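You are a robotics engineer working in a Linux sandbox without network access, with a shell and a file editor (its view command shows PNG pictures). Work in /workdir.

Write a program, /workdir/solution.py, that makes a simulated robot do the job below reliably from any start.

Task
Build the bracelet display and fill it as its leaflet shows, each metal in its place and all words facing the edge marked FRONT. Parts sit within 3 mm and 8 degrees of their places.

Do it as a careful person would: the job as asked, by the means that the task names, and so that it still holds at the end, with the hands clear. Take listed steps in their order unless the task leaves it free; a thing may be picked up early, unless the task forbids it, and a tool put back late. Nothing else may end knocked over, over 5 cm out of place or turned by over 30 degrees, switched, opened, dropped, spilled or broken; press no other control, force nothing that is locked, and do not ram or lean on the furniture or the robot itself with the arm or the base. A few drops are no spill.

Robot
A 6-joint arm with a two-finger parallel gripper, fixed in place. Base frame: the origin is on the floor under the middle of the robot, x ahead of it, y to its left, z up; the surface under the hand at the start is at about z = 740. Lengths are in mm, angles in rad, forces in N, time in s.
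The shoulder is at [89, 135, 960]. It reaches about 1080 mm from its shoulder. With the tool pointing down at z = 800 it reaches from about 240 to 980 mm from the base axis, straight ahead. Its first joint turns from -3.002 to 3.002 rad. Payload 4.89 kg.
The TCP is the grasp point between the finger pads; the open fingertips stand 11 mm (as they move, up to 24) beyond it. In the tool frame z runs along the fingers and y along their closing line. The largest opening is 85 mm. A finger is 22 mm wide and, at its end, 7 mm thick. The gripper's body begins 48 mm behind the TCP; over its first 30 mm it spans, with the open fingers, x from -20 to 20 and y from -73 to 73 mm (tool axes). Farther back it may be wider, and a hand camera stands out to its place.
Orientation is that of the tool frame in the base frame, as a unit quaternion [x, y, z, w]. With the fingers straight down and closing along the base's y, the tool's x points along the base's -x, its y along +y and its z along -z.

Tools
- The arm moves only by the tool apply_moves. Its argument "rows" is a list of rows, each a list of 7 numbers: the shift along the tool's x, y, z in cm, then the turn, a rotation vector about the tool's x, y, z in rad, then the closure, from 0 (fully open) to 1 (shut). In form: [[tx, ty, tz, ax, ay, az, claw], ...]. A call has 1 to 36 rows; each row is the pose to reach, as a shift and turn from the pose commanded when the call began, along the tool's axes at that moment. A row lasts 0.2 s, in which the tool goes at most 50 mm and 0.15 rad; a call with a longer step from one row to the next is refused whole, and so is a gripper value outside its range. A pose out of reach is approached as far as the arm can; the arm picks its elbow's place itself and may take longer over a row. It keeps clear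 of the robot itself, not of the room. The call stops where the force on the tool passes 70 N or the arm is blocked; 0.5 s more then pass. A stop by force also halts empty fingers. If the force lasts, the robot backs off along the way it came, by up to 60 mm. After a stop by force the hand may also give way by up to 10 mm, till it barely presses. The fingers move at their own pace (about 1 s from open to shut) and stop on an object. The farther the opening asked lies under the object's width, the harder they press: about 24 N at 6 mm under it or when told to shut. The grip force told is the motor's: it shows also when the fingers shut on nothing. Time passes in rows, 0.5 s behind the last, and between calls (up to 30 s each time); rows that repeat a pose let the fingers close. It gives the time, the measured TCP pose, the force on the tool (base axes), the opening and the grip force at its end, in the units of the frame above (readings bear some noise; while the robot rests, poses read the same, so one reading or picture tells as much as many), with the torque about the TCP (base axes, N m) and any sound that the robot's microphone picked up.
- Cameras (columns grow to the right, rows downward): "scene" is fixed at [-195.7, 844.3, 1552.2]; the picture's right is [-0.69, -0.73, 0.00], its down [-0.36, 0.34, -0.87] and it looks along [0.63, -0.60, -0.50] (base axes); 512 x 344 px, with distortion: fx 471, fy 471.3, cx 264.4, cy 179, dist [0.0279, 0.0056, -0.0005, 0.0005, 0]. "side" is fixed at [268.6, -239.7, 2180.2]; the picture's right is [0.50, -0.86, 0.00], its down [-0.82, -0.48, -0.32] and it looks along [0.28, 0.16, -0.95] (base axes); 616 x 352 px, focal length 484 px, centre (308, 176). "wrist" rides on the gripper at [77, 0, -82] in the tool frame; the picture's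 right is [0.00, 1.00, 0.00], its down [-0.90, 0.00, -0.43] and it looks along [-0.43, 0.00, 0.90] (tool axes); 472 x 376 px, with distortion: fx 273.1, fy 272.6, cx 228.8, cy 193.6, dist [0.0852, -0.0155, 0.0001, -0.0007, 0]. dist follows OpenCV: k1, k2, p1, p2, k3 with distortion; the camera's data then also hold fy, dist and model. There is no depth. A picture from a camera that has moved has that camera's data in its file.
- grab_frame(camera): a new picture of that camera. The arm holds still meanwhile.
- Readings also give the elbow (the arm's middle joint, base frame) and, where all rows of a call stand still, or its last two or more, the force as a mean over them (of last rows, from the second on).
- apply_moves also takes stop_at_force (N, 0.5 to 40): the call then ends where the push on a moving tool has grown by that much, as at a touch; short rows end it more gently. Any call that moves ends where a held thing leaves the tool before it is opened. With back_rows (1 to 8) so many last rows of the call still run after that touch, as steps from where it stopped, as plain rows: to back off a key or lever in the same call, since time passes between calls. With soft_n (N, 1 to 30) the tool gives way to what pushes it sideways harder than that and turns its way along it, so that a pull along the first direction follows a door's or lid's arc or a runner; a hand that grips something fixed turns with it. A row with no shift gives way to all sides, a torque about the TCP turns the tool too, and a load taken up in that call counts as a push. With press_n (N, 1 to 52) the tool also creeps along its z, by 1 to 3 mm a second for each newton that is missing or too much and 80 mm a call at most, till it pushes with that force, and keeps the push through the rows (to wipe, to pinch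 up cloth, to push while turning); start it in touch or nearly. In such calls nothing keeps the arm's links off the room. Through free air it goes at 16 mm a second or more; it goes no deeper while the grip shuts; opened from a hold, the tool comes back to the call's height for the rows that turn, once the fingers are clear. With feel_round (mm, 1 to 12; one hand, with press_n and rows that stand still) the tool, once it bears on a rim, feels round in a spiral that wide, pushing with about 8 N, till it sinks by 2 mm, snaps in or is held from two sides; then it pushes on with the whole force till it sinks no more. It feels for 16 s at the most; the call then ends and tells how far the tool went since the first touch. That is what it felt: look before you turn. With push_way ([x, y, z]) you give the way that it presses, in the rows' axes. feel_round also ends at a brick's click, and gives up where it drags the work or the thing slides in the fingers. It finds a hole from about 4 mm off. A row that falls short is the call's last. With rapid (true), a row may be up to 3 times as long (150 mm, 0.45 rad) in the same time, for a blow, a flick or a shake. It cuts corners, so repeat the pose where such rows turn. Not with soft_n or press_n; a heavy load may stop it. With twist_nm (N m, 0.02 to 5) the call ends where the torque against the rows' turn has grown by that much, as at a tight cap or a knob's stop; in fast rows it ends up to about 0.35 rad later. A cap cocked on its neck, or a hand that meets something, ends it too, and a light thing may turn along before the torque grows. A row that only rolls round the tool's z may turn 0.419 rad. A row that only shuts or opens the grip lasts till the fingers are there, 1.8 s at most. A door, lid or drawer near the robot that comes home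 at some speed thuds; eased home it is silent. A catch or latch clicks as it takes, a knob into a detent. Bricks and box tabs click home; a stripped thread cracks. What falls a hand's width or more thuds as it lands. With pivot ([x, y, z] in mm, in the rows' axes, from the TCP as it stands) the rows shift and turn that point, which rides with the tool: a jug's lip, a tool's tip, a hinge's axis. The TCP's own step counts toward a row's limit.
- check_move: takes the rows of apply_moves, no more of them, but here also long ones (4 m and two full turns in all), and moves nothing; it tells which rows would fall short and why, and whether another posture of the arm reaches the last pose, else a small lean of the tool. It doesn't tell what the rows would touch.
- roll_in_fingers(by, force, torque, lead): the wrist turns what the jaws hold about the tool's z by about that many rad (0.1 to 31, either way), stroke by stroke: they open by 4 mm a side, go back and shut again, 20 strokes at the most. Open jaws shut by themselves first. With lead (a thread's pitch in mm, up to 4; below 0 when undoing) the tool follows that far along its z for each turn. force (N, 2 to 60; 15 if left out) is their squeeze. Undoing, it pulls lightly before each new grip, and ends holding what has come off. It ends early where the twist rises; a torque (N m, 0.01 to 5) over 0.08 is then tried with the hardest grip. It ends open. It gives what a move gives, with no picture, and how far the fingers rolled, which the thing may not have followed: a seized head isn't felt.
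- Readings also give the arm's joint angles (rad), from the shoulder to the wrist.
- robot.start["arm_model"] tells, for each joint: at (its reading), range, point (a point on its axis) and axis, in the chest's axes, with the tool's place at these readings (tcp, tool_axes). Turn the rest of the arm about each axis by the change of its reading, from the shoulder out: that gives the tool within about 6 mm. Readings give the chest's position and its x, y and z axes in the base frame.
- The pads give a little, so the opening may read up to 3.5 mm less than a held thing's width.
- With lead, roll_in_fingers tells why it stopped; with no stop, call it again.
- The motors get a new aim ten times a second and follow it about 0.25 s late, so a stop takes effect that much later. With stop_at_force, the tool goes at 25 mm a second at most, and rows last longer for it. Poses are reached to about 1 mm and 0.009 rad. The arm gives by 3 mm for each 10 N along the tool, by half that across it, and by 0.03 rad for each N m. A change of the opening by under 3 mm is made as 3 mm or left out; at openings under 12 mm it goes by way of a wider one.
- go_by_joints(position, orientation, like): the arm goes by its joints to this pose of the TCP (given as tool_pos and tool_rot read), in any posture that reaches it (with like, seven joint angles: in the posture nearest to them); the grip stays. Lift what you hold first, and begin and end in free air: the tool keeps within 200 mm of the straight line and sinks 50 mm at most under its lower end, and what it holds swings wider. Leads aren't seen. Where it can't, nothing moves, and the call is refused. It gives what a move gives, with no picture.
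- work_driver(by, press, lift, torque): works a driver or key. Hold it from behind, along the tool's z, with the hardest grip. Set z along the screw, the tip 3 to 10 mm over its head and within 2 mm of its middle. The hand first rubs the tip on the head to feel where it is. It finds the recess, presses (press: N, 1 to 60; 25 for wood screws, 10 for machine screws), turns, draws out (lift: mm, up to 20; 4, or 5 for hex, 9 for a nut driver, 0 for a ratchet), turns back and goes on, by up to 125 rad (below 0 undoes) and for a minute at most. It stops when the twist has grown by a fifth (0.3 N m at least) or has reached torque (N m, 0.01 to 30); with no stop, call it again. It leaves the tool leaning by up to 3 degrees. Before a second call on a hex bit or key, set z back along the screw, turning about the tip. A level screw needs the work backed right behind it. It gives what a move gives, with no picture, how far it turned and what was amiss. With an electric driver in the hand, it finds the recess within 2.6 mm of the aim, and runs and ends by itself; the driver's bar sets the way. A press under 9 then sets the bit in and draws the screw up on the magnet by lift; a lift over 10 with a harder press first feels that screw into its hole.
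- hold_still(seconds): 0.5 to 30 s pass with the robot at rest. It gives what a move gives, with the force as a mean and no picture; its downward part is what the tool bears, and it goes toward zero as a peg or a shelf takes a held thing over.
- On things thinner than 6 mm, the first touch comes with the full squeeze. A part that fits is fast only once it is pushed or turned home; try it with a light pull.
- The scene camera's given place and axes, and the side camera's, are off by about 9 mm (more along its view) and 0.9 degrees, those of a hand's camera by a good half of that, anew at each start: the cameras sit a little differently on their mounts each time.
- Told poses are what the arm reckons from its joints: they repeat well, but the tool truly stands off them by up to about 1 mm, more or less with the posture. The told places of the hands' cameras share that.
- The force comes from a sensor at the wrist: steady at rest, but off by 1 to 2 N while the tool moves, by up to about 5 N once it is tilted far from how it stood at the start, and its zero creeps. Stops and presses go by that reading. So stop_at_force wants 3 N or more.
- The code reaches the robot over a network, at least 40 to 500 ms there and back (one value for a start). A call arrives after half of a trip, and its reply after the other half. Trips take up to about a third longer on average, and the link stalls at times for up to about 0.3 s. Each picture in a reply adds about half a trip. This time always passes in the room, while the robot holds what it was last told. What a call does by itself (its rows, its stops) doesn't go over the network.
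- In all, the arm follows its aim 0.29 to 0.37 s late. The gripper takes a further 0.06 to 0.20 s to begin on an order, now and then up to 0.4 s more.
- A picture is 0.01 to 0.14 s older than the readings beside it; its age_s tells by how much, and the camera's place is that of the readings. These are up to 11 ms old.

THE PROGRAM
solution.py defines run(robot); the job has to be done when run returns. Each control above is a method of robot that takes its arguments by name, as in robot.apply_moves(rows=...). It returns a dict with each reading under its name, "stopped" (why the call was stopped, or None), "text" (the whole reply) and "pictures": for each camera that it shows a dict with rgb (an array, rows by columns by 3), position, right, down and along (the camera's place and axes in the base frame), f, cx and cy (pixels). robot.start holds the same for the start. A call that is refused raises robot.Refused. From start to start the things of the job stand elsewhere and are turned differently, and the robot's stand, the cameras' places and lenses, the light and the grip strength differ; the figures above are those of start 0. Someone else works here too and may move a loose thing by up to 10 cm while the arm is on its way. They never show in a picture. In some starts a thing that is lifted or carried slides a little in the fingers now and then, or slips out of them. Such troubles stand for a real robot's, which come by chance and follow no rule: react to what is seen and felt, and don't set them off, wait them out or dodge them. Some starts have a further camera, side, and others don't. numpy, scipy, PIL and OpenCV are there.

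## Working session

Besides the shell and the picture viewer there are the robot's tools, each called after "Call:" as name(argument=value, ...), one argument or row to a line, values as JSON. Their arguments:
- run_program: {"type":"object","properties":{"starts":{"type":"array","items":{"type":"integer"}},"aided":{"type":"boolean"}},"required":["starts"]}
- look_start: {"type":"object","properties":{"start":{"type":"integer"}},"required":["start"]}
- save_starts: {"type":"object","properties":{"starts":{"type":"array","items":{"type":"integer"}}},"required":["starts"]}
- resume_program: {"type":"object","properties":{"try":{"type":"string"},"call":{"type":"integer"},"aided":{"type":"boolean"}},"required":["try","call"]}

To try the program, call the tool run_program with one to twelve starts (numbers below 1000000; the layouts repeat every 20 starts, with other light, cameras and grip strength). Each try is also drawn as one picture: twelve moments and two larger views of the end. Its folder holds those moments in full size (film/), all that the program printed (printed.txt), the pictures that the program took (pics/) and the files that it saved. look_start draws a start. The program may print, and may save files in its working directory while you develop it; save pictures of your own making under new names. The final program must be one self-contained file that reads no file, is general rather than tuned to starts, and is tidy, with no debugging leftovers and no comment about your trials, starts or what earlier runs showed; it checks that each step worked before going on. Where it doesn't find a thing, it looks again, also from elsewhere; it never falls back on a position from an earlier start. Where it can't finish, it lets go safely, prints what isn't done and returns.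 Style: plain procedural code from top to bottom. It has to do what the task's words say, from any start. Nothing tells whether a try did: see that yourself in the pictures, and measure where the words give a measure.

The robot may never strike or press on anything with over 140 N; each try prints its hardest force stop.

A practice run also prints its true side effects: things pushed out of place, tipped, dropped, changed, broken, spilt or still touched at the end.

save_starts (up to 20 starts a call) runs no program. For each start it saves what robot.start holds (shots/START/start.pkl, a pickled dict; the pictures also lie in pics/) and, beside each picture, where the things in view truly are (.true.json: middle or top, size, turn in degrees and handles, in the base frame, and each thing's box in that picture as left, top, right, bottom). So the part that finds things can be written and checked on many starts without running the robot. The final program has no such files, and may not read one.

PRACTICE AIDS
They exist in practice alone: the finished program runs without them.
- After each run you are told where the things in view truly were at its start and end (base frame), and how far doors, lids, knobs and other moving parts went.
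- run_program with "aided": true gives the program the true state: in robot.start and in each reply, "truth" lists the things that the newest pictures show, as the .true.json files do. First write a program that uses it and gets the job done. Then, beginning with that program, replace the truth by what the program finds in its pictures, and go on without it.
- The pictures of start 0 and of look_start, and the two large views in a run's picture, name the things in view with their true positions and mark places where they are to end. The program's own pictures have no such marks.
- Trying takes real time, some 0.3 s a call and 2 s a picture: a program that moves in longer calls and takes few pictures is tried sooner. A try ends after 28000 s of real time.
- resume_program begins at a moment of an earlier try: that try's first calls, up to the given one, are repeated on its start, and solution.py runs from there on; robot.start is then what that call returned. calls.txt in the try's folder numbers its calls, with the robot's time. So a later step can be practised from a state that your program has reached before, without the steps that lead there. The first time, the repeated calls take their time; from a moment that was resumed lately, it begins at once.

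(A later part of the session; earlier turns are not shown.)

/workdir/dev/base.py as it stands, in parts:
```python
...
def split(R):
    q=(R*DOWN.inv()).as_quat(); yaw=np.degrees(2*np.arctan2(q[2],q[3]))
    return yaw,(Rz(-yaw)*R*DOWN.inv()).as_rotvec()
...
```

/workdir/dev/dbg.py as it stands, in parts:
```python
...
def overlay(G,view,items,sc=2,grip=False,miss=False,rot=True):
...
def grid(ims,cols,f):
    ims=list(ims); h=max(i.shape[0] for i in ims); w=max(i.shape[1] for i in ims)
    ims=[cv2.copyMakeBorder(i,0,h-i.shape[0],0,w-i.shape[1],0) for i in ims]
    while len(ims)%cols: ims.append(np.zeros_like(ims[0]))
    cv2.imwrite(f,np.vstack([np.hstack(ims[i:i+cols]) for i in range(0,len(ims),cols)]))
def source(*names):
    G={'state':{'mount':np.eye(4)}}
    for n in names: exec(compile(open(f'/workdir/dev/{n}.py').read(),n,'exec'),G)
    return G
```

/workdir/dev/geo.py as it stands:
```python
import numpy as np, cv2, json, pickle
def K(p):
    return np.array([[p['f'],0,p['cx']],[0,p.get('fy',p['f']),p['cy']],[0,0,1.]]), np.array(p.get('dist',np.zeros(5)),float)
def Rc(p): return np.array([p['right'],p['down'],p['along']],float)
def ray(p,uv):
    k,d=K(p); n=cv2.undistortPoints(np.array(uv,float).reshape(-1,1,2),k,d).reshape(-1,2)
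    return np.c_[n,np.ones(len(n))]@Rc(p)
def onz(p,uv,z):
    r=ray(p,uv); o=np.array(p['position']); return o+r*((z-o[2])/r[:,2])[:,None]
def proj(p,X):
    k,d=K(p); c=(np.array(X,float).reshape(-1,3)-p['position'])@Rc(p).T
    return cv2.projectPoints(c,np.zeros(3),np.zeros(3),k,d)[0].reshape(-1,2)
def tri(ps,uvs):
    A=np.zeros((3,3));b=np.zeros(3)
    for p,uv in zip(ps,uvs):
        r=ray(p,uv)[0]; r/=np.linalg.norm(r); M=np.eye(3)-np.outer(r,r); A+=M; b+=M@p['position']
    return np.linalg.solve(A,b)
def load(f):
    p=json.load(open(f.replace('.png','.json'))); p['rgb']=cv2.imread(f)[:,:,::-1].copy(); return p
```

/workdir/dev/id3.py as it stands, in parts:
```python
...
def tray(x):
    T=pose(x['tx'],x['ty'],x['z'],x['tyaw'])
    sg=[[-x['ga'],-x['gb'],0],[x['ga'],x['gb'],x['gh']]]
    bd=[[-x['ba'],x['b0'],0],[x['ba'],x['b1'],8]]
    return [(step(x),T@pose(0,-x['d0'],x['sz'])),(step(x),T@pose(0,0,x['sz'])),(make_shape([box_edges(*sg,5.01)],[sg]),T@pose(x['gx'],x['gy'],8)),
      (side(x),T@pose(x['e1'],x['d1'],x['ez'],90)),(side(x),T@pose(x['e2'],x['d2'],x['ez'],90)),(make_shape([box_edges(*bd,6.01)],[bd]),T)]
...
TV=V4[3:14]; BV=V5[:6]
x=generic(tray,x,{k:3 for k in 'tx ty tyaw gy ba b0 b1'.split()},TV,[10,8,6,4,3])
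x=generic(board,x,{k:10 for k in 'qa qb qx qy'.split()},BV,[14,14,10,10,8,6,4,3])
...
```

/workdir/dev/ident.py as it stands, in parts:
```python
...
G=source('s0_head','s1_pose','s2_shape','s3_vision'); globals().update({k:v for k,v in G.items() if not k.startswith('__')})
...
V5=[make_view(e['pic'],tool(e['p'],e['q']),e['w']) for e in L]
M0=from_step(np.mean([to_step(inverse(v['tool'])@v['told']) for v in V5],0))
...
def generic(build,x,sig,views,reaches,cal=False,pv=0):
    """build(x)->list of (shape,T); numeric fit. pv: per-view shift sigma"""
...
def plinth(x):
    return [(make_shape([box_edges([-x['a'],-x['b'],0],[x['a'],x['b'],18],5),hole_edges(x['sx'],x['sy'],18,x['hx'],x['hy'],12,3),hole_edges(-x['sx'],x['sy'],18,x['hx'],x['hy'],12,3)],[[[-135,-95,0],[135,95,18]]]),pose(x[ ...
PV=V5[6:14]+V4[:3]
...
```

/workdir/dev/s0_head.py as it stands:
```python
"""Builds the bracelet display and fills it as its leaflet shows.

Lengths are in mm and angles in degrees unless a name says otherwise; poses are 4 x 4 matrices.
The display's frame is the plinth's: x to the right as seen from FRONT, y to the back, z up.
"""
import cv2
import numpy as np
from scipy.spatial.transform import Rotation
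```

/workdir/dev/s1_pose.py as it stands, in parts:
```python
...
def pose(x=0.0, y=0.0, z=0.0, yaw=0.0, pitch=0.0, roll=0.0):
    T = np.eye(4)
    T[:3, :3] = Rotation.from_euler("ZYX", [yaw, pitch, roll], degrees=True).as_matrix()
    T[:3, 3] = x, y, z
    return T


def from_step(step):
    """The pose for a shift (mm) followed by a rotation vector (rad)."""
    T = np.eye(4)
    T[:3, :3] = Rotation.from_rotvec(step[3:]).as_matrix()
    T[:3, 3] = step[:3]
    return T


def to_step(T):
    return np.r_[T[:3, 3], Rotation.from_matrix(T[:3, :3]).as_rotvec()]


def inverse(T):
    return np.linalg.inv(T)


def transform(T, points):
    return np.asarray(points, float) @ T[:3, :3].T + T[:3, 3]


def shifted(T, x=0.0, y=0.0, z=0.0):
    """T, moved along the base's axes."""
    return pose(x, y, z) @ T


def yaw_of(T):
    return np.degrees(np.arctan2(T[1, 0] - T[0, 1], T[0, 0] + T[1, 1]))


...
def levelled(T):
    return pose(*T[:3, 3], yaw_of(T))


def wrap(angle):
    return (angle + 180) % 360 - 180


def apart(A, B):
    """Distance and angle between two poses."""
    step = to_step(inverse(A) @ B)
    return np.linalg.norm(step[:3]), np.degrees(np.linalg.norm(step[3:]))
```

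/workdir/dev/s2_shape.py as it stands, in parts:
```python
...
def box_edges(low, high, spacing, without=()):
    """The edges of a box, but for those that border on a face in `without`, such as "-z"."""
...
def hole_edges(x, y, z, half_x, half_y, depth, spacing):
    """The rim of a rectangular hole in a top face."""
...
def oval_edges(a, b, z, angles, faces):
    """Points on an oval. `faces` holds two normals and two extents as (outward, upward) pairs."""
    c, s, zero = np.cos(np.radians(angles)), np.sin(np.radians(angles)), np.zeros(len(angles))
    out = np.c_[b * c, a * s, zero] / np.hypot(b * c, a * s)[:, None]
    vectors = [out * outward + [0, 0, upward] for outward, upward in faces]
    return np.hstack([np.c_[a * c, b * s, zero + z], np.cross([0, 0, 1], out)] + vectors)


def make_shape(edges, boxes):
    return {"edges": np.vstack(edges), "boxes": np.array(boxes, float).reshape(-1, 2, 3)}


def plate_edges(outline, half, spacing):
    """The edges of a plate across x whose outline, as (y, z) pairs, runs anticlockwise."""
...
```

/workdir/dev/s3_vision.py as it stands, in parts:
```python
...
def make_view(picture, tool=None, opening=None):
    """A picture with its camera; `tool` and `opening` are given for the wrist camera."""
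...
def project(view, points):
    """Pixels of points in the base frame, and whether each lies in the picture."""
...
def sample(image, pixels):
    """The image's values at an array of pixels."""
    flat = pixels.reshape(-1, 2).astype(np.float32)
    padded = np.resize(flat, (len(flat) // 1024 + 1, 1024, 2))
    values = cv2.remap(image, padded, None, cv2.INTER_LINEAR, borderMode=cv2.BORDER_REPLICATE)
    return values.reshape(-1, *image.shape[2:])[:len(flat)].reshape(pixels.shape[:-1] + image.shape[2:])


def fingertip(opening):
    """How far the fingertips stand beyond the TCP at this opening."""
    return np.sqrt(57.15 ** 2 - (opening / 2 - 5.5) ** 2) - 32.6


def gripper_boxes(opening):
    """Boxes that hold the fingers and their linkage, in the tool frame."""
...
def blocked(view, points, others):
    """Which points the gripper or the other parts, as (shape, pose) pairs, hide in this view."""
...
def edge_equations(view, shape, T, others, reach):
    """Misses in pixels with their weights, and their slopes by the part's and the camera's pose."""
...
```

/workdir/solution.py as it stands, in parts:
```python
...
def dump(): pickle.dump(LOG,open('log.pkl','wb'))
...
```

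View /workdir/pics/a.png

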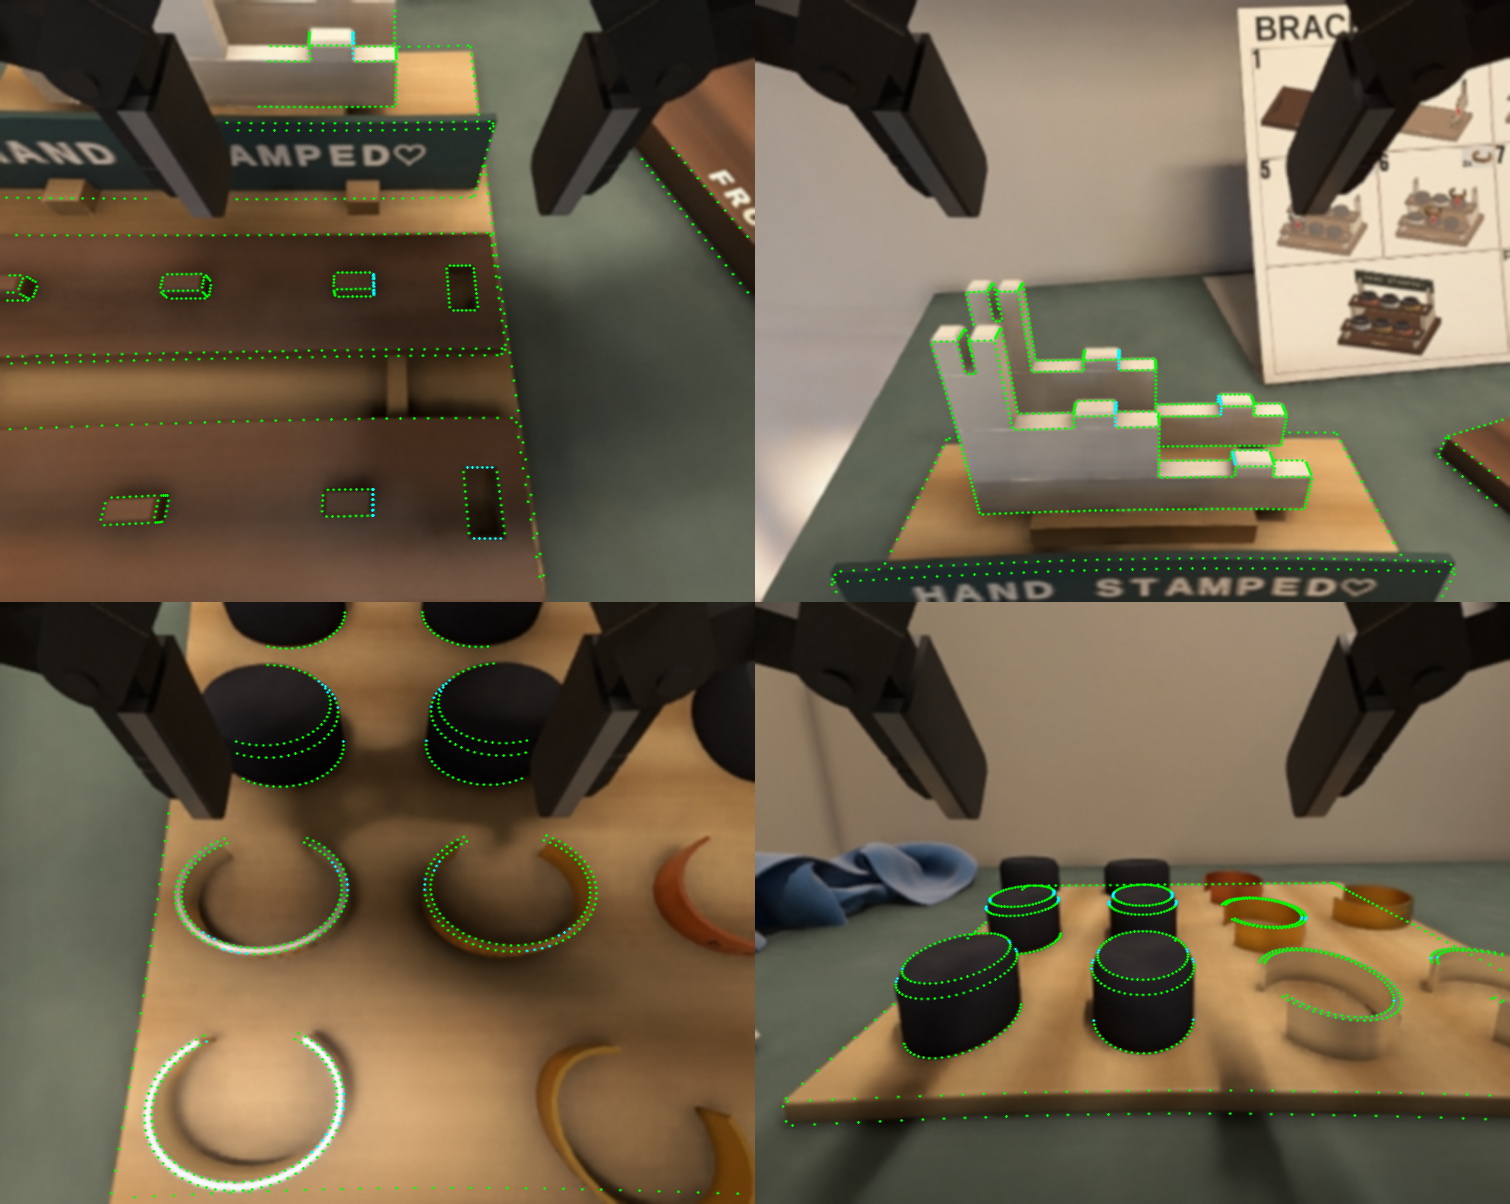

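```bash
cd /workdir/dev; python3 - <<'EOF'
s=open('id3.py').read()
s=s[:s.index('x=generic(tray')].replace("x['gy'],8)","x['gy'],x['gz'])")
s+='''
x,state['mount']=pickle.load(open('id3.pkl','rb'))
x.update(gz=11,gy=63,qb=140,qx=680,gh=46)
x=generic(tray,x,{k:3 for k in 'gx gy gz gh ga gb'.split()},TV,[5,4,3,2,2,2])
x=generic(board,x,{k:10 for k in 'qa qb qx qy'.split()},BV+PV,[8,6,4,3,2,2])
def pads(x,v):
    w=v['opening']/2+x['dw']; tip=fingertip(v['opening'])+x['dz']
    return [(make_shape([box_edges([-x['hx'],a,tip-30],[x['hx'],b,tip],1.5,without=['-z'])],[]),v['tool0']@pose(x['ox'],x['oy'],0)) for a,b in [(w,w+x['th']),(-w-x['th'],-w)]]
import ident
G['gripper_boxes']=lambda o:np.array([[[500,500,500],[501,501,501.]]])
for v in [V5[0],V5[2],V5[4]]+V5[14:18]:
    v['tool0']=v['told']@inverse(M0); print(v['opening'],fingertip(v['opening']).round(2),end=' ')
    y=generic(lambda x:pads(x,v),dict(dw=0,dz=0,hx=11,th=7,ox=0,oy=0),dict(dw=2,dz=2,th=2,oy=2,hx=1),[v],[4,3,2,2,2])
grid([overlay(G,v,pads(y,v),3)[150:550,300:1100] for v in [V5[2],V5[16]]]+[overlay(G,TV[1],tray(x),1.7)[:400],overlay(G,TV[4],tray(x),1.7)[240:]],2,'/workdir/pics/a.png')
'''
open('id4.py','w').write(s)
EOF
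python3 id4.py | tail -18 | cut -c1-300
```

```text
rms 0.269 n 12157 5898.0
gx=0.07(0.11), gy=65.07(0.03), gz=11.74(0.15), gh=44.23(0.15), ga=127.79(0.11), gb=1.89(0.03)
rms 0.324 n 9011 3873.0
qa=134.59(0.07), qb=139.38(0.07), qx=679.83(0.07), qy=-324.77(0.07)
85.1 10.91 rms 0.181 n 156 100.0
dw=0.15(0.06), dz=-0.19(0.28), th=6.65(0.11), oy=0.23(0.05), hx=10.87(0.00)
85.1 10.91 rms 0.169 n 156 100.0
dw=0.14(0.06), dz=-0.24(0.27), th=6.70(0.15), oy=0.23(0.05), hx=10.84(0.12)
85.1 10.91 rms 0.2 n 158 96.0
dw=0.04(0.07), dz=-0.43(0.27), th=6.73(0.15), oy=0.18(0.04), hx=10.92(0.13)
68.5 16.79 rms 0.147 n 156 109.0
dw=-0.07(0.06), dz=-0.26(0.35), th=6.70(0.13), oy=0.21(0.04), hx=10.83(0.14)
51.2 20.9 rms 0.153 n 158 115.0
dw=0.06(0.06), dz=-0.54(0.47), th=6.65(0.12), oy=0.20(0.04), hx=10.91(0.17)
33.9 23.39 rms 0.147 n 156 112.0
dw=0.21(0.06), dz=-0.43(0.78), th=6.65(0.12), oy=0.19(0.04), hx=10.87(0.24)
17.3 24.46 rms 0.163 n 156 107.0
dw=0.02(0.05), dz=-0.66(1.23), th=6.65(0.13), oy=0.19(0.04), hx=10.76(0.43)
```

View /workdir/pics/a.png

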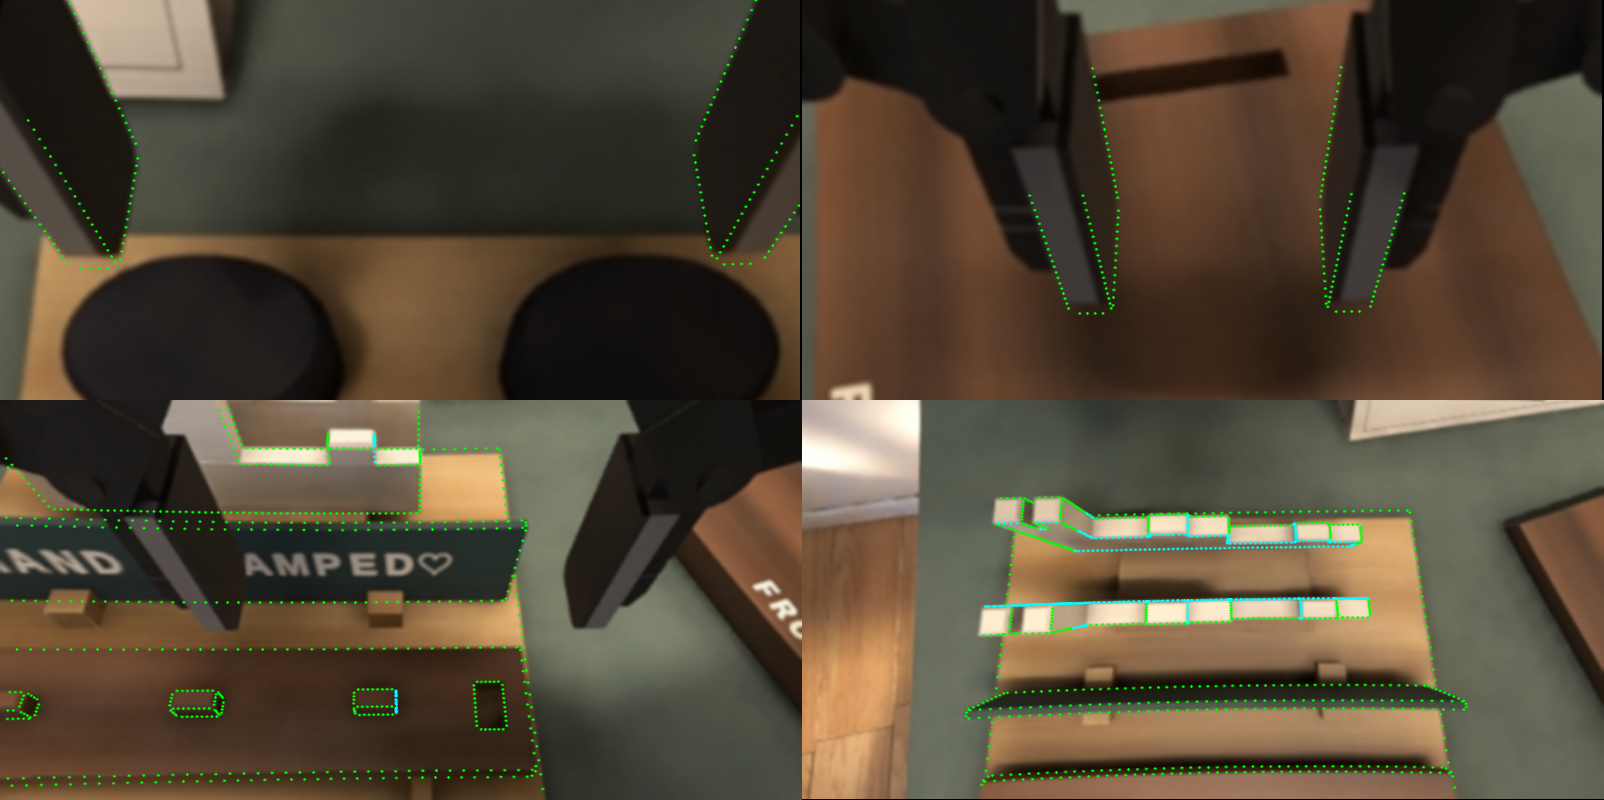

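```bash
cd /workdir/dev; cat >> s2_shape.py <<'EOF'

def plinth_shape():
    body = [-135, -95, 0], [135, 95, 18]
    slots = [hole_edges(x, 0, 18, 5.6, 40.7, 13, 3.0) for x in (-SIDE_X, SIDE_X)]
    return make_shape([box_edges(*body, 6.0), *slots], [body])


def board_shape():
    body = [-135, -140, 0], [135, 140, BOARD_HEIGHT]
    return make_shape([box_edges(*body, 8.0)], [body])


def side_shape():
    """Its origin is in the middle of the shoulder that rests on the plinth."""
    outline = [(-87.5, 0), (87.5, 0), (87.5, 114.8), (77, 114.8), (77, 97), (72.2, 97), (72.2, 114.8),
               (61.6, 114.8), (61.6, 62), (32.4, 62), (32.4, 69.8), (12.6, 69.8), (12.6, 62), (-8.5, 62),
               (-8.5, 26), (-47.6, 26), (-47.6, 33.8), (-67.4, 33.8), (-67.4, 26), (-87.5, 26)]
    blocks = [(-87.5, 87.5, 26), (-8.5, 87.5, 62), (61.6, 87.5, 97), (61.6, 72.2, 114.8),
              (77, 87.5, 114.8), (-67.4, -47.6, 33.8), (12.6, 32.4, 69.8)]
    boxes = [([-5, front, 0], [5, back, top]) for front, back, top in blocks]
    return make_shape([plate_edges(outline, 5.1, 3.0)], boxes + [([-5, -40, -13], [5, 40, 0])])


def step_shape():
    plank = [-127.9, -26.9, 0], [127.9, 26.9, STEP_THICKNESS]
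    pegs = [([x - 8, -3.7, STEP_THICKNESS], [x + 8, 3.7, 16.3]) for x in PEG_X]
    holes = [hole_edges(x, 0, STEP_THICKNESS, 5.7, 10.5, 9, 2.0) for x in (-SIDE_X, SIDE_X)]
    return make_shape([box_edges(*plank, 5.0), *holes, *[box_edges(*peg, 1.5) for peg in pegs]], [plank, *pegs])


def sign_shape():
    """Its words are on the face towards -y."""
    body = [-127.9, -1.9, 0], [127.9, 1.9, 44]
    return make_shape([box_edges(*body, 3.0)], [body])


def former_shape():
    angles, a, b, bevel = np.arange(0, 360, 5.0), 26.9, 19.8, (0.87, 0.49)
    rims = [oval_edges(a, b, 0, angles, [(1, 0), (0, -1), (0, 22), (-20, 0)]),
            oval_edges(a, b, 21.8, angles, [(1, 0), bevel, (0, -22), (-10, 18)]),
            oval_edges(a - 2.4, b - 2.4, 26, angles, [(0, 1), bevel, (-20, 0), (10, -18)])]
    return make_shape(rims, [([-x, -y, 0], [x, y, 24]) for x, y in ((25.5, 6), (19, 14), (9, 18.5))])


def cuff_shape():
    """Its gap is towards +y, its words towards -y."""
    angles, rims = np.linspace(122, 418, 60), []
    for a, b, outward in ((30.8, 23.3, 1), (28.8, 21.3, -1)):
        rims.append(oval_edges(a, b, 15, angles, [(0, 1), (outward, 0), (-20 * outward, 0), (0, -15)]))
        rims.append(oval_edges(a, b, 0, angles[::2], [(0, -1), (outward, 0), (-20 * outward, 0), (0, 15)]))
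    return make_shape(rims, [])


SHAPES = {"plinth": plinth_shape(), "board": board_shape(), "side": side_shape(), "step": step_shape(),
          "sign": sign_shape(), "former": former_shape(), "cuff": cuff_shape()}

EOF
cat >> s0_head.py <<'EOF'
TABLE = 740.0
BOARD_HEIGHT = 8.0
STEP_THICKNESS = 9.0
SIDE_X = 113.0
PEG_X = (-68.0, 0.0, 68.0)

state = {"mount": np.eye(4)}

EOF
cat > s4_fit.py <<'EOF'

# ---------------------------------------------------------------- fitting shapes to pictures

def leeway(x, y, z, about_x, about_y, about_z):
    """How far a part is expected to be off a guess, in its own frame (mm and degrees)."""
    return np.r_[x, y, z, np.radians([about_x, about_y, about_z])]


LYING = leeway(10, 10, 0.15, 0.05, 0.05, 10)
LOOSE = leeway(10, 10, 3, 4, 4, 10)


def fit(kind, views, guess, spread, others=(), reaches=(6, 4, 3, 2, 2), anchor=None):
    """The pose that lays the part's edges on the edges in the views, and the share that lie so."""
    T, stiffness = guess.copy(), np.diag(0.3 / spread ** 2)
    anchor = guess if anchor is None else anchor
    for reach in reaches:
        matrix, vector = stiffness.copy(), stiffness @ to_step(inverse(T) @ anchor)
        for view in views:
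            miss, weights, trust, slopes, _ = edge_equations(view, SHAPES[kind], T, others, reach)
            matrix += slopes.T @ (slopes * (weights * trust)[:, None])
            vector += slopes.T @ (weights * trust * miss)
        T = T @ from_step(np.linalg.solve(matrix, vector))
    return T, agreement(kind, views, T, others)


def agreement(kind, views, T, others=()):
    """The share of the part's outline, at pose T, that the views confirm."""
    found, total = 0.0, 0.0
    for view in views:
        _, weights, trust, _, _ = edge_equations(view, SHAPES[kind], T, others, 2.5)
        found, total = found + weights @ trust, total + weights.sum()
    return found / max(total, 25.0)


def calibrate(views, plinth):
    """Finds how the wrist camera really sits on the hand; returns the plinth's pose."""
    prior = np.diag(0.3 / np.r_[leeway(30, 30, 0.5, 0.05, 0.05, 10), leeway(5, 5, 7, 0.7, 0.7, 0.7)] ** 2)
    T = plinth.copy()
    for reach in (14, 12, 10, 8, 6, 5, 4, 3, 2, 2, 2):
        matrix, vector = prior.copy(), prior @ np.r_[to_step(inverse(T) @ plinth), -to_step(state["mount"])]
        for view in views:
            miss, weights, trust, by_part, by_camera = edge_equations(view, SHAPES["plinth"], T, (), reach)
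            slopes = np.c_[by_part, by_camera]
            matrix += slopes.T @ (slopes * (weights * trust)[:, None])
            vector += slopes.T @ (weights * trust * miss)
        step = np.linalg.solve(matrix, vector)
        T, state["mount"] = T @ from_step(step[:6]), state["mount"] @ from_step(step[6:])
    return T


def colours_at(views, T, points, others=()):
    """The colours that the views show at these points of a part."""
    places, colours = transform(T, points), [np.zeros((0, 3))]
    for view in views:
        pixels, inside = project(view, places)
        colours.append(sample(view["image"], pixels)[inside & ~blocked(view, places, others)])
    return np.vstack(colours)


def patch(x_range, y_range, z, count=9):
    x, y = np.meshgrid(np.linspace(*x_range, count), np.linspace(*y_range, count))
    return np.c_[x.ravel(), y.ravel(), np.full(x.size, z)]


# ---------------------------------------------------------------- searching the table

def gripper_mask(view):
    mask = np.zeros(view["image"].shape[:2], np.uint8)
    if view["tool"] is not None:
        for box in gripper_boxes(view["opening"]):
            corners = [[box[i, 0], box[j, 1], box[k, 2]] for i in (0, 1) for j in (0, 1) for k in (0, 1)]
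            pixels = project(view, transform(view["tool"], corners))[0]
            cv2.fillConvexPoly(mask, cv2.convexHull(np.int32(np.clip(pixels, -9999, 9999))), 1)
    return mask.astype(np.float32)


def edge_maps(view, centre, radius, cell, z):
    """The picture as seen from above at height z, as one map of edges for each 15 degrees."""
    ticks = np.arange(-radius, radius, cell)
    x, y = np.meshgrid(centre[0] + ticks, centre[1] + ticks)
    pixels, inside = project(view, np.stack([x, y, np.full(x.shape, z)], -1))
    seen = cv2.erode(np.uint8(inside & (sample(gripper_mask(view), pixels) < 0.5)), np.ones((3, 3))) > 0
    image = cv2.GaussianBlur(sample(view["image"], pixels), (0, 0), 0.6)
    level = image.mean(-1, keepdims=True) + 30
    dx, dy = (cv2.Sobel(image, -1, *order) / 4 / level for order in ((1, 0), (0, 1)))
    xx, xy, yy = (cv2.blur((a * b).sum(-1), (2, 2)) for a, b in ((dx, dx), (dx, dy), (dy, dy)))
    maps = []
    for angle in np.radians(np.arange(0, 360, 30)):
        aligned = np.maximum((xx - yy) * np.cos(angle) + 2 * xy * np.sin(angle), 0) / (xx + yy + 1e-9)
        response = np.float32((xx + yy) / (xx + yy + 0.08 ** 2) * aligned ** 3)
        maps.append(np.where(seen, cv2.blur(cv2.dilate(response, np.ones((2, 2)), anchor=(0, 0)), (3, 3)), 0.2))
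    return np.float32(maps), x, y


def search(view, outline, centre, radius, cell, z, yaws, count):
    """The best places in a view for a level outline, given as edge rows: (score, x, y, yaw) each."""
    pad = int(np.linalg.norm(outline[:, :2], axis=1).max() / cell) + 2
    maps, x, y = edge_maps(view, centre, radius + pad * cell, cell, z)
    size = len(x) - 2 * pad
    best, best_yaw = np.zeros((size, size), np.float32), np.zeros((size, size))
    across = np.degrees(np.arctan2(outline[:, 4], outline[:, 3])) + 90
    for yaw in yaws:
        cells = np.rint(transform(pose(yaw=yaw), outline[:, :3])[:, :2] / cell).astype(int) + pad
        score = np.zeros((size, size), np.float32)
        for (column, row), direction in zip(cells, np.rint((across + yaw) / 15).astype(int) % 12):
            score += maps[direction, row:row + size, column:column + size]
        best_yaw[score > best] = yaw
        best = np.maximum(best, score)
    window = np.ones((int(24 / cell) | 1,) * 2)
    rows, columns = np.nonzero(best >= cv2.dilate(best, window))
    order = np.argsort(-best[rows, columns])[:count]
    return [(best[r, c] / len(outline), x[r + pad, c + pad], y[r + pad, c + pad], best_yaw[r, c])
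            for r, c in zip(rows[order], columns[order])]


def outline_at(kind, height, every):
    """Every so many of a shape's level edge points at this height."""
    rows = SHAPES[kind]["edges"]
    return rows[(np.abs(rows[:, 2] - height) < 0.2) & (np.abs(rows[:, 5]) < 0.1)][::every]

EOF
cat > t_plinth.py <<'EOF'
from dbg import *
import time
G=source('s0_head','s1_pose','s2_shape','s3_vision','s4_fit'); globals().update({k:v for k,v in G.items() if not k.startswith('__')})
def tool(p,q):
    T=np.eye(4); T[:3,:3]=Rotation.from_quat(q).as_matrix(); T[:3,3]=p; return T
tilts=[]
for s in range(20):
    d=pickle.load(open(f'../shots/{s}/start.pkl','rb')); th=json.load(open(f'../shots/{s}/pics/000_scene.true.json'))['things']
    tilts+=[(s,t['name'][:6],t['tilt']) for t in th if t['tilt']]
    tr=[t for t in th if 'plinth' in t['name']][0]; out=[]; t0=time.time()
    for c,p in d['pictures'].items():
        v=make_view(p,tool(d['tool_pos'],d['tool_rot']) if c=='wrist' else None,85)
        r=search(v,outline_at('plinth',18,3),(450,0),800,4,758,np.arange(0,180,3),3)
        out.append(c[:2]+' '+' '.join(f"{a[0]:.2f}/{np.hypot(a[1]-tr['centre'][0],a[2]-tr['centre'][1]):.0f}/{wrap(2*(a[3]-tr['yaw']))/2:.0f}" for a in r[:2]))
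    print(s,' | '.join(out),round(time.time()-t0,1))
print(tilts)
EOF
python3 t_plinth.py
```

```text
0 sc 0.72/7/1 0.53/381/-20 | wr 0.66/1/1 0.53/100/82 | si 0.57/749/67 0.54/381/-20 1.2
1 sc 0.68/6/2 0.53/87/86 | wr 0.69/2/2 0.49/87/86 | si 0.69/312/86 0.57/308/86 1.2
2 sc 0.69/57/2 0.55/7/-82 | wr 0.68/14/2 0.60/302/-82 | si 0.52/412/-82 0.51/76/77 1.2
3 sc 0.64/11/0 0.55/286/27 | wr 0.67/9/0 0.44/279/24 | si 0.56/299/24 0.55/297/27 1.0
4 sc 0.75/5/1 0.57/362/88 | wr 0.46/318/-2 0.44/258/-8 | si 0.69/7/1 0.63/382/85 1.0
5 sc 0.71/19/-2 0.52/262/-89 | wr 0.58/7/-2 0.47/102/82 | si 0.68/10/1 0.56/258/88 1.1
6 sc 0.68/26/1 0.54/354/-14 | wr 0.45/282/-8 0.43/321/82 | si 0.66/10/1 0.55/262/-11 1.1
7 sc 0.71/20/-1 0.55/81/89 | wr 0.50/330/89 0.47/268/-1 | si 0.69/15/-1 0.52/315/89 1.1
8 sc 0.73/26/0 0.56/89/-84 | wr 0.50/292/3 0.49/87/84 | si 0.65/20/0 0.56/262/-90 1.1
9 sc 0.65/17/1 0.51/341/-77 | wr 0.48/314/7 0.43/81/-83 | si 0.62/2/1 0.54/273/-74 1.0
10 sc 0.73/6/0 0.56/322/-90 | wr 0.76/6/0 0.52/294/-84 | si 0.67/8/0 0.55/293/-81 1.1
11 sc 0.66/51/-1 0.54/372/-4 | wr 0.68/10/-1 0.44/196/-4 | si 0.56/298/2 0.54/301/2 1.1
12 sc 0.64/45/-1 0.54/140/86 | wr 0.54/101/74 0.51/334/80 | si 0.63/4/-1 0.55/337/80 1.1
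13 sc 0.68/37/0 0.56/68/84 | wr 0.54/84/84 0.53/62/84 | si 0.64/7/0 0.54/331/84 1.1
14 sc 0.71/26/0 0.56/84/-84 | wr 0.45/344/-87 0.44/311/0 | si 0.68/15/0 0.58/249/-90 1.1
15 sc 0.74/8/1 0.54/66/-86 | wr 0.62/340/-83 0.52/248/-80 | si 0.68/8/1 0.56/260/-83 1.1
16 sc 0.61/10/1 0.50/265/-5 | wr 0.70/4/1 0.57/315/1 | si 0.68/6/1 0.57/231/1 1.1
17 sc 0.73/11/0 0.52/34/-87 | wr 0.45/493/87 0.42/547/-87 | si 0.71/10/0 0.58/230/15 1.1
18 sc 0.76/22/1 0.55/384/7 | wr 0.49/4/-2 0.48/44/88 | si 0.68/10/1 0.51/264/7 1.1
19 sc 0.72/22/0 0.57/354/84 | wr 0.52/114/84 0.51/96/78 | si 0.66/21/0 0.56/238/84 1.1
[(1, 'cuff f', 11), (4, 'cuff f', 12), (5, 'alumin', 10), (5, 'brass ', 9), (7, 'cuff f', 14), (7, 'cuff f', 14), (7, 'cuff f', 13), (8, 'cuff f', 15), (9, 'cuff f', 16), (12, 'cuff f', 18), (12, 'cuff f', 16), (12, 'cuff f', 14), (13, 'cuff f', 14), (14, 'alumin', 13), (16, 'alumin', 9), (16, 'cuff f', 13), (17, 'cuff f', 14), (19, 'cuff f', 19)]
```

```bash
cd /workdir/dev; cat > s5_move.py <<'EOF'

# ---------------------------------------------------------------- moving
# The hand frame is the tool frame turned upright: z up, y along the closing line, the camera at -x.

UPRIGHT = np.diag([-1.0, 1.0, -1.0, 1.0])
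CAMERA_IN_HAND = np.array([-77.0, 0.0, 80.0])
ROLL_LIMIT = 168.0


def note(reply):
    """Keeps the readings of a reply."""
    tool = np.eye(4)
    tool[:3, :3] = Rotation.from_quat(reply["tool_rot"]).as_matrix()
    tool[:3, 3] = reply["tool_pos"]
    state.update(hand=tool @ UPRIGHT, opening=reply["grip_width"], force=np.array(reply["force"], float),
                 squeeze=reply["finger_force"], stopped=reply["stopped"])


def wrist_of(hand):
    return transform(hand, [0, 0, 242]) - [60, 0, 960]


def heading(hand):
    """The yaw at which the last joint is in the middle of its range, for a hand at this place."""
    x, y, _ = wrist_of(hand)
    return np.degrees(np.arctan2(y, x) - np.arcsin(min(133 / np.hypot(x, y), 1)))


def roll_of(hand):
    return wrap(yaw_of(hand) - heading(hand))


def stretch(hand):
    """How far the pose lies beyond the arm's reach; below zero it is within."""
    x, y, z = wrist_of(hand)
    return np.hypot(np.sqrt(max(x * x + y * y - 133 ** 2, 0)) - 100, z) - 812


def within_reach(hand):
    """The pose itself, or the nearest one towards the robot that the arm can take."""
    while stretch(hand) > 0:
        hand = shifted(hand, *(-5 * hand[:2, 3] / np.linalg.norm(hand[:2, 3])))
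    roll = roll_of(hand)
    return hand @ pose(yaw=np.clip(roll, -ROLL_LIMIT, ROLL_LIMIT) - roll)


def between(start, end, share):
    """A pose on the straight way, turned so that the last joint stays in its range."""
    leans = [to_step(inverse(levelled(T)) @ T) for T in (start, end)]
    lean = from_step(leans[0] + share * (leans[1] - leans[0]))
    place = start[:3, 3] + share * (end[:3, 3] - start[:3, 3])
    turn = roll_of(end) - roll_of(start) + wrap(heading(end) - heading(start))
    return pose(*place, yaw_of(start) + share * turn) @ lean


def send(robot, poses, **options):
    """Drives the hand through these poses, one row each."""
    back = inverse(state["hand"] @ UPRIGHT)
    steps = [to_step(back @ T @ UPRIGHT) for T in poses]
    rows = [[*map(float, step[:3] / 10), *map(float, step[3:]), state["claw"]] for step in steps]
    note(robot.apply_moves(rows=rows, **options))


def move(robot, goal, pace=45.0, **options):
    """Moves the hand straight to a pose, starting and ending gently; tells whether nothing stopped it."""
    for _ in range(4):
        start = state["hand"]
        way = np.linalg.norm(goal[:3, 3] - start[:3, 3])
        turn = 8 * apart(start, between(start, goal, 1 / 8))[1]
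        count = int(np.ceil(1.6 * max(way / pace, turn / 7.5, 0.1)))
        shares = 0.5 - 0.5 * np.cos(np.pi * np.arange(1, count + 1) / count)
        if count > 36:
            shares = np.minimum(np.arange(1, 37) * 1.6 / count, 1)
        send(robot, [between(start, goal, share) for share in shares], **options)
        if state["stopped"] or shares[-1] == 1:
            break
    return not state["stopped"]


def grip(robot, opening):
    state["claw"] = float(np.clip(1 - opening / 85.3, 0, 1))
    send(robot, [state["hand"]])


def look(robot):
    """A new view from the wrist camera."""
    view = make_view(robot.grab_frame(camera="wrist")["pictures"]["wrist"], np.eye(4), state["opening"])
    view["tool"] = view["told"] @ state["tool_in_camera"]
    return view


def viewpoint(target, yaw, distance, lean=0.0):
    """The hand pose from which the camera has a point in clear view at this distance."""
    hand = pose(yaw=yaw, pitch=-lean)
    sight = hand[:3, :3] @ pose(pitch=-14)[:3, :3] @ [0, 0, -distance]
    return within_reach(shifted(hand, *(np.asarray(target) - sight - transform(hand, CAMERA_IN_HAND))))

EOF
cat > hook.py <<'EOF'

# ---- dev hook
import pickle, time as _time
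_LOG=[]; _look=look; _run=run
def look(robot):
    v=_look(robot); e={k:x for k,x in v.items() if k!='image'}; e['rgb']=robot._pic['rgb']; e['truth']=robot._truth
    import sys; f=sys._getframe(1); e['by']=f.f_code.co_name+'<'+f.f_back.f_code.co_name
    e['state']=pickle.loads(pickle.dumps({k:x for k,x in state.items() if k not in ('views','survey')})); e['n']=robot._n; _LOG.append(e)
    e['i']=len(_LOG)-1
    return v
class _R:
    def __init__(s,r): s._r=r; s.start=r.start; s.Refused=r.Refused; s._n=0; s._truth=None; s._calls=open('trace.txt','w')
    def __getattr__(s,n):
        def f(**k):
            o=getattr(s._r,n)(**k); s._n+=1
            if n=='grab_frame': s._pic=o['pictures'][k['camera']]; s._truth=o.get('truth'); print(s._n,'look',len(_LOG),file=s._calls)
            elif 'tool_pos' in o:
                import sys; fr=sys._getframe(1); names=[]
                while fr and len(names)<4: names.append(fr.f_code.co_name); fr=fr.f_back
                extra={a:b for a,b in o.items() if a not in ('text','time','tool_pos','tool_rot','force','moment','grip_width','finger_force','joint angles','elbow','chest position','chest axes','pictures','truth',"joints allow a turn about the tool's z of") and b}
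                print(s._n,'<'.join(names[1:]),len(k.get('rows',[])),{a:b for a,b in k.items() if a!='rows'} or '',o['time'],o['tool_pos'],o['force'],o['moment'],o['grip_width'],o['finger_force'],extra or '',file=s._calls)
            s._calls.flush()
            return o
        return f
def run(robot):
    t=_time.process_time()
    try: _run(_R(robot))
    finally:
        pickle.dump(_LOG,open('log.pkl','wb')); pickle.dump({k:x for k,x in state.items() if k not in ('views','survey')},open('state.pkl','wb')); print('cpu',round(_time.process_time()-t))
EOF
cat > x_survey.py <<'EOF'

def run(robot):
    note(robot.start); state['claw']=0.0
    first=make_view(robot.start['pictures']['wrist'],state['hand']@UPRIGHT,85)
    state['tool_in_camera']=inverse(first['told'])@first['tool']
    _,x,y,yaw=search(make_view(robot.start['pictures']['scene']),outline_at('plinth',18,3),(450,0),800,4,758,np.arange(0,180,3),3)[0]
    c=np.array([x,y,758]); az=np.degrees(np.arctan2(y,x))
    move(robot,viewpoint(c,az,350)); v=look(robot)
    _,x,y,yaw=search(v,outline_at('plinth',18,3),c,150,3,758,np.arange(0,180,2),3)[0]
    c=np.array([x,y,758]); az=np.degrees(np.arctan2(y,x)); F=pose(*c,az)
    for (dx,dy,r,d,lean) in [(0,-60,0,300,25),(0,0,-120,270,0),(0,0,90,270,0),(0,290,0,370,0),(60,330,-30,300,0),(0,-290,0,370,0),(-60,-360,25,320,0),(90,-360,-25,320,0)]:
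        move(robot,viewpoint(transform(F,[dx,dy,0]),az+r,d,lean)); look(robot)
    t=[t for t in robot.start['truth'] if t['name']=='stepped side'] if isinstance(robot.start['truth'],list) else [t for t in robot.start['truth']['things'] if t['name']=='stepped side']
    a=round(t[0]['yaw']/45)*45
    move(robot,viewpoint(transform(pose(*c,a),[260,0,130]),a,260,45)); look(robot)
    print(state['stopped'])
EOF
cat > build.sh <<'EOF'
#!/bin/bash
# usage: build.sh [extra files]   (default: the task files)
cd /workdir/dev
cat s0_head.py s1_pose.py s2_shape.py s3_vision.py s4_fit.py s5_move.py "$@" > ../solution.py
python3 -m py_compile ../solution.py && rm -rf ../__pycache__ && wc -l ../solution.py
EOF
chmod +x build.sh; ./build.sh x_survey.py hook.py
```

```text
601 ../solution.py
```

Call:
run_program(
  starts=[1],
  aided=true,
)

```text
start 1: the program ran to its end; ended at 51 s after 20 calls; force stops 0; side effects: none; picture: runs/006_start1/film.png
truly, at the start (base frame, mm): display plinth middle [478.0, 462.0, 749.0], turned -41.0 degrees; stepped side middle [302.0, 773.0, 815.0], turned 45.0 degrees; cuff former middle [672.0, 339.0, 761.0], turned -45.0 degrees; aluminium wide cuff middle [444.0, 242.0, 747.0], turned -13.0 degrees; stepped side middle [332.0, 802.0, 815.0], turned 45.0 degrees; cuff former middle [735.0, 276.0, 761.0], turned -45.0 degrees; brass wide cuff middle [558.0, 221.0, 755.0], turned 122.0 degrees; cuff former middle [818.0, 241.0, 761.0], turned -68.0 degrees; cuff former middle [914.0, 269.0, 758.0], turned 55.0 degrees; display step middle [223.0, 694.0, 766.0], turned -45.0 degrees; cuff former middle [703.0, 403.0, 761.0], turned 24.0 degrees; copper wide cuff middle [630.0, 4.0, 747.0], turned -53.0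 degrees; display step middle [166.0, 637.0, 766.0], turned -45.0 degrees; cuff former middle [785.0, 171.0, 761.0], turned 123.0 degrees; aluminium wide cuff middle [601.0, 316.0, 755.0], turned -126.0 degrees; brass wide cuff middle [660.0, 166.0, 755.0], turned 80.0 degrees
truly, at the end (base frame, mm): display plinth middle [478.0, 462.0, 749.0], turned -41.0 degrees; stepped side middle [302.0, 773.0, 815.0], turned 45.0 degrees; cuff former middle [672.0, 339.0, 761.0], turned -45.0 degrees; aluminium wide cuff middle [444.0, 242.0, 747.0], turned -13.0 degrees; stepped side middle [332.0, 802.0, 815.0], turned 45.0 degrees; cuff former middle [735.0, 276.0, 761.0], turned -45.0 degrees; brass wide cuff middle [558.0, 221.0, 755.0], turned 122.0 degrees; cuff former middle [818.0, 241.0, 761.0], turned -68.0 degrees; cuff former middle [914.0, 269.0, 758.0], turned 55.0 degrees; display step middle [223.0, 694.0, 766.0], turned -45.0 degrees; cuff former middle [703.0, 403.0, 761.0], turned 24.0 degrees; copper wide cuff middle [630.0, 4.0, 747.0], turned -53.0 degrees; display step middle [166.0, 637.0, 766.0], turned -45.0 degrees; cuff former middle [785.0, 171.0, 761.0], turned 123.0 degrees; aluminium wide cuff middle [601.0, 316.0, 755.0], turned -126.0 degrees; brass wide cuff middle [660.0, 166.0, 755.0], turned 80.0 degrees
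None
cpu 1
```

```bash
cd /workdir
cat runs/006_start1/trace.txt | head -8 | cut -c1-200
```

```text
1 move<run<run 10  3.3 [472.7, 450.7, 1017.7] [0.0, -0.4, 0.4] [0.04, -0.03, -0.01] 85.2 0.1 
2 look 0
3 move<run<run 6  6.6 [455.0, 362.6, 951.0] [0.9, 0.2, 1.0] [-0.05, 0.19, 0.04] 85.2 0.2 
4 look 1
5 move<run<run 27  13.8 [478.1, 453.3, 939.8] [0.1, -0.4, 0.2] [0.05, 0.02, -0.02] 85.2 0.1 
6 look 2
7 move<run<run 36  22.8 [467.0, 473.9, 940.1] [0.4, -0.1, 0.0] [-0.01, 0.05, -0.01] 85.2 0.1 {'mean force': [0.35, -0.22, 0.02]}
8 look 3
```

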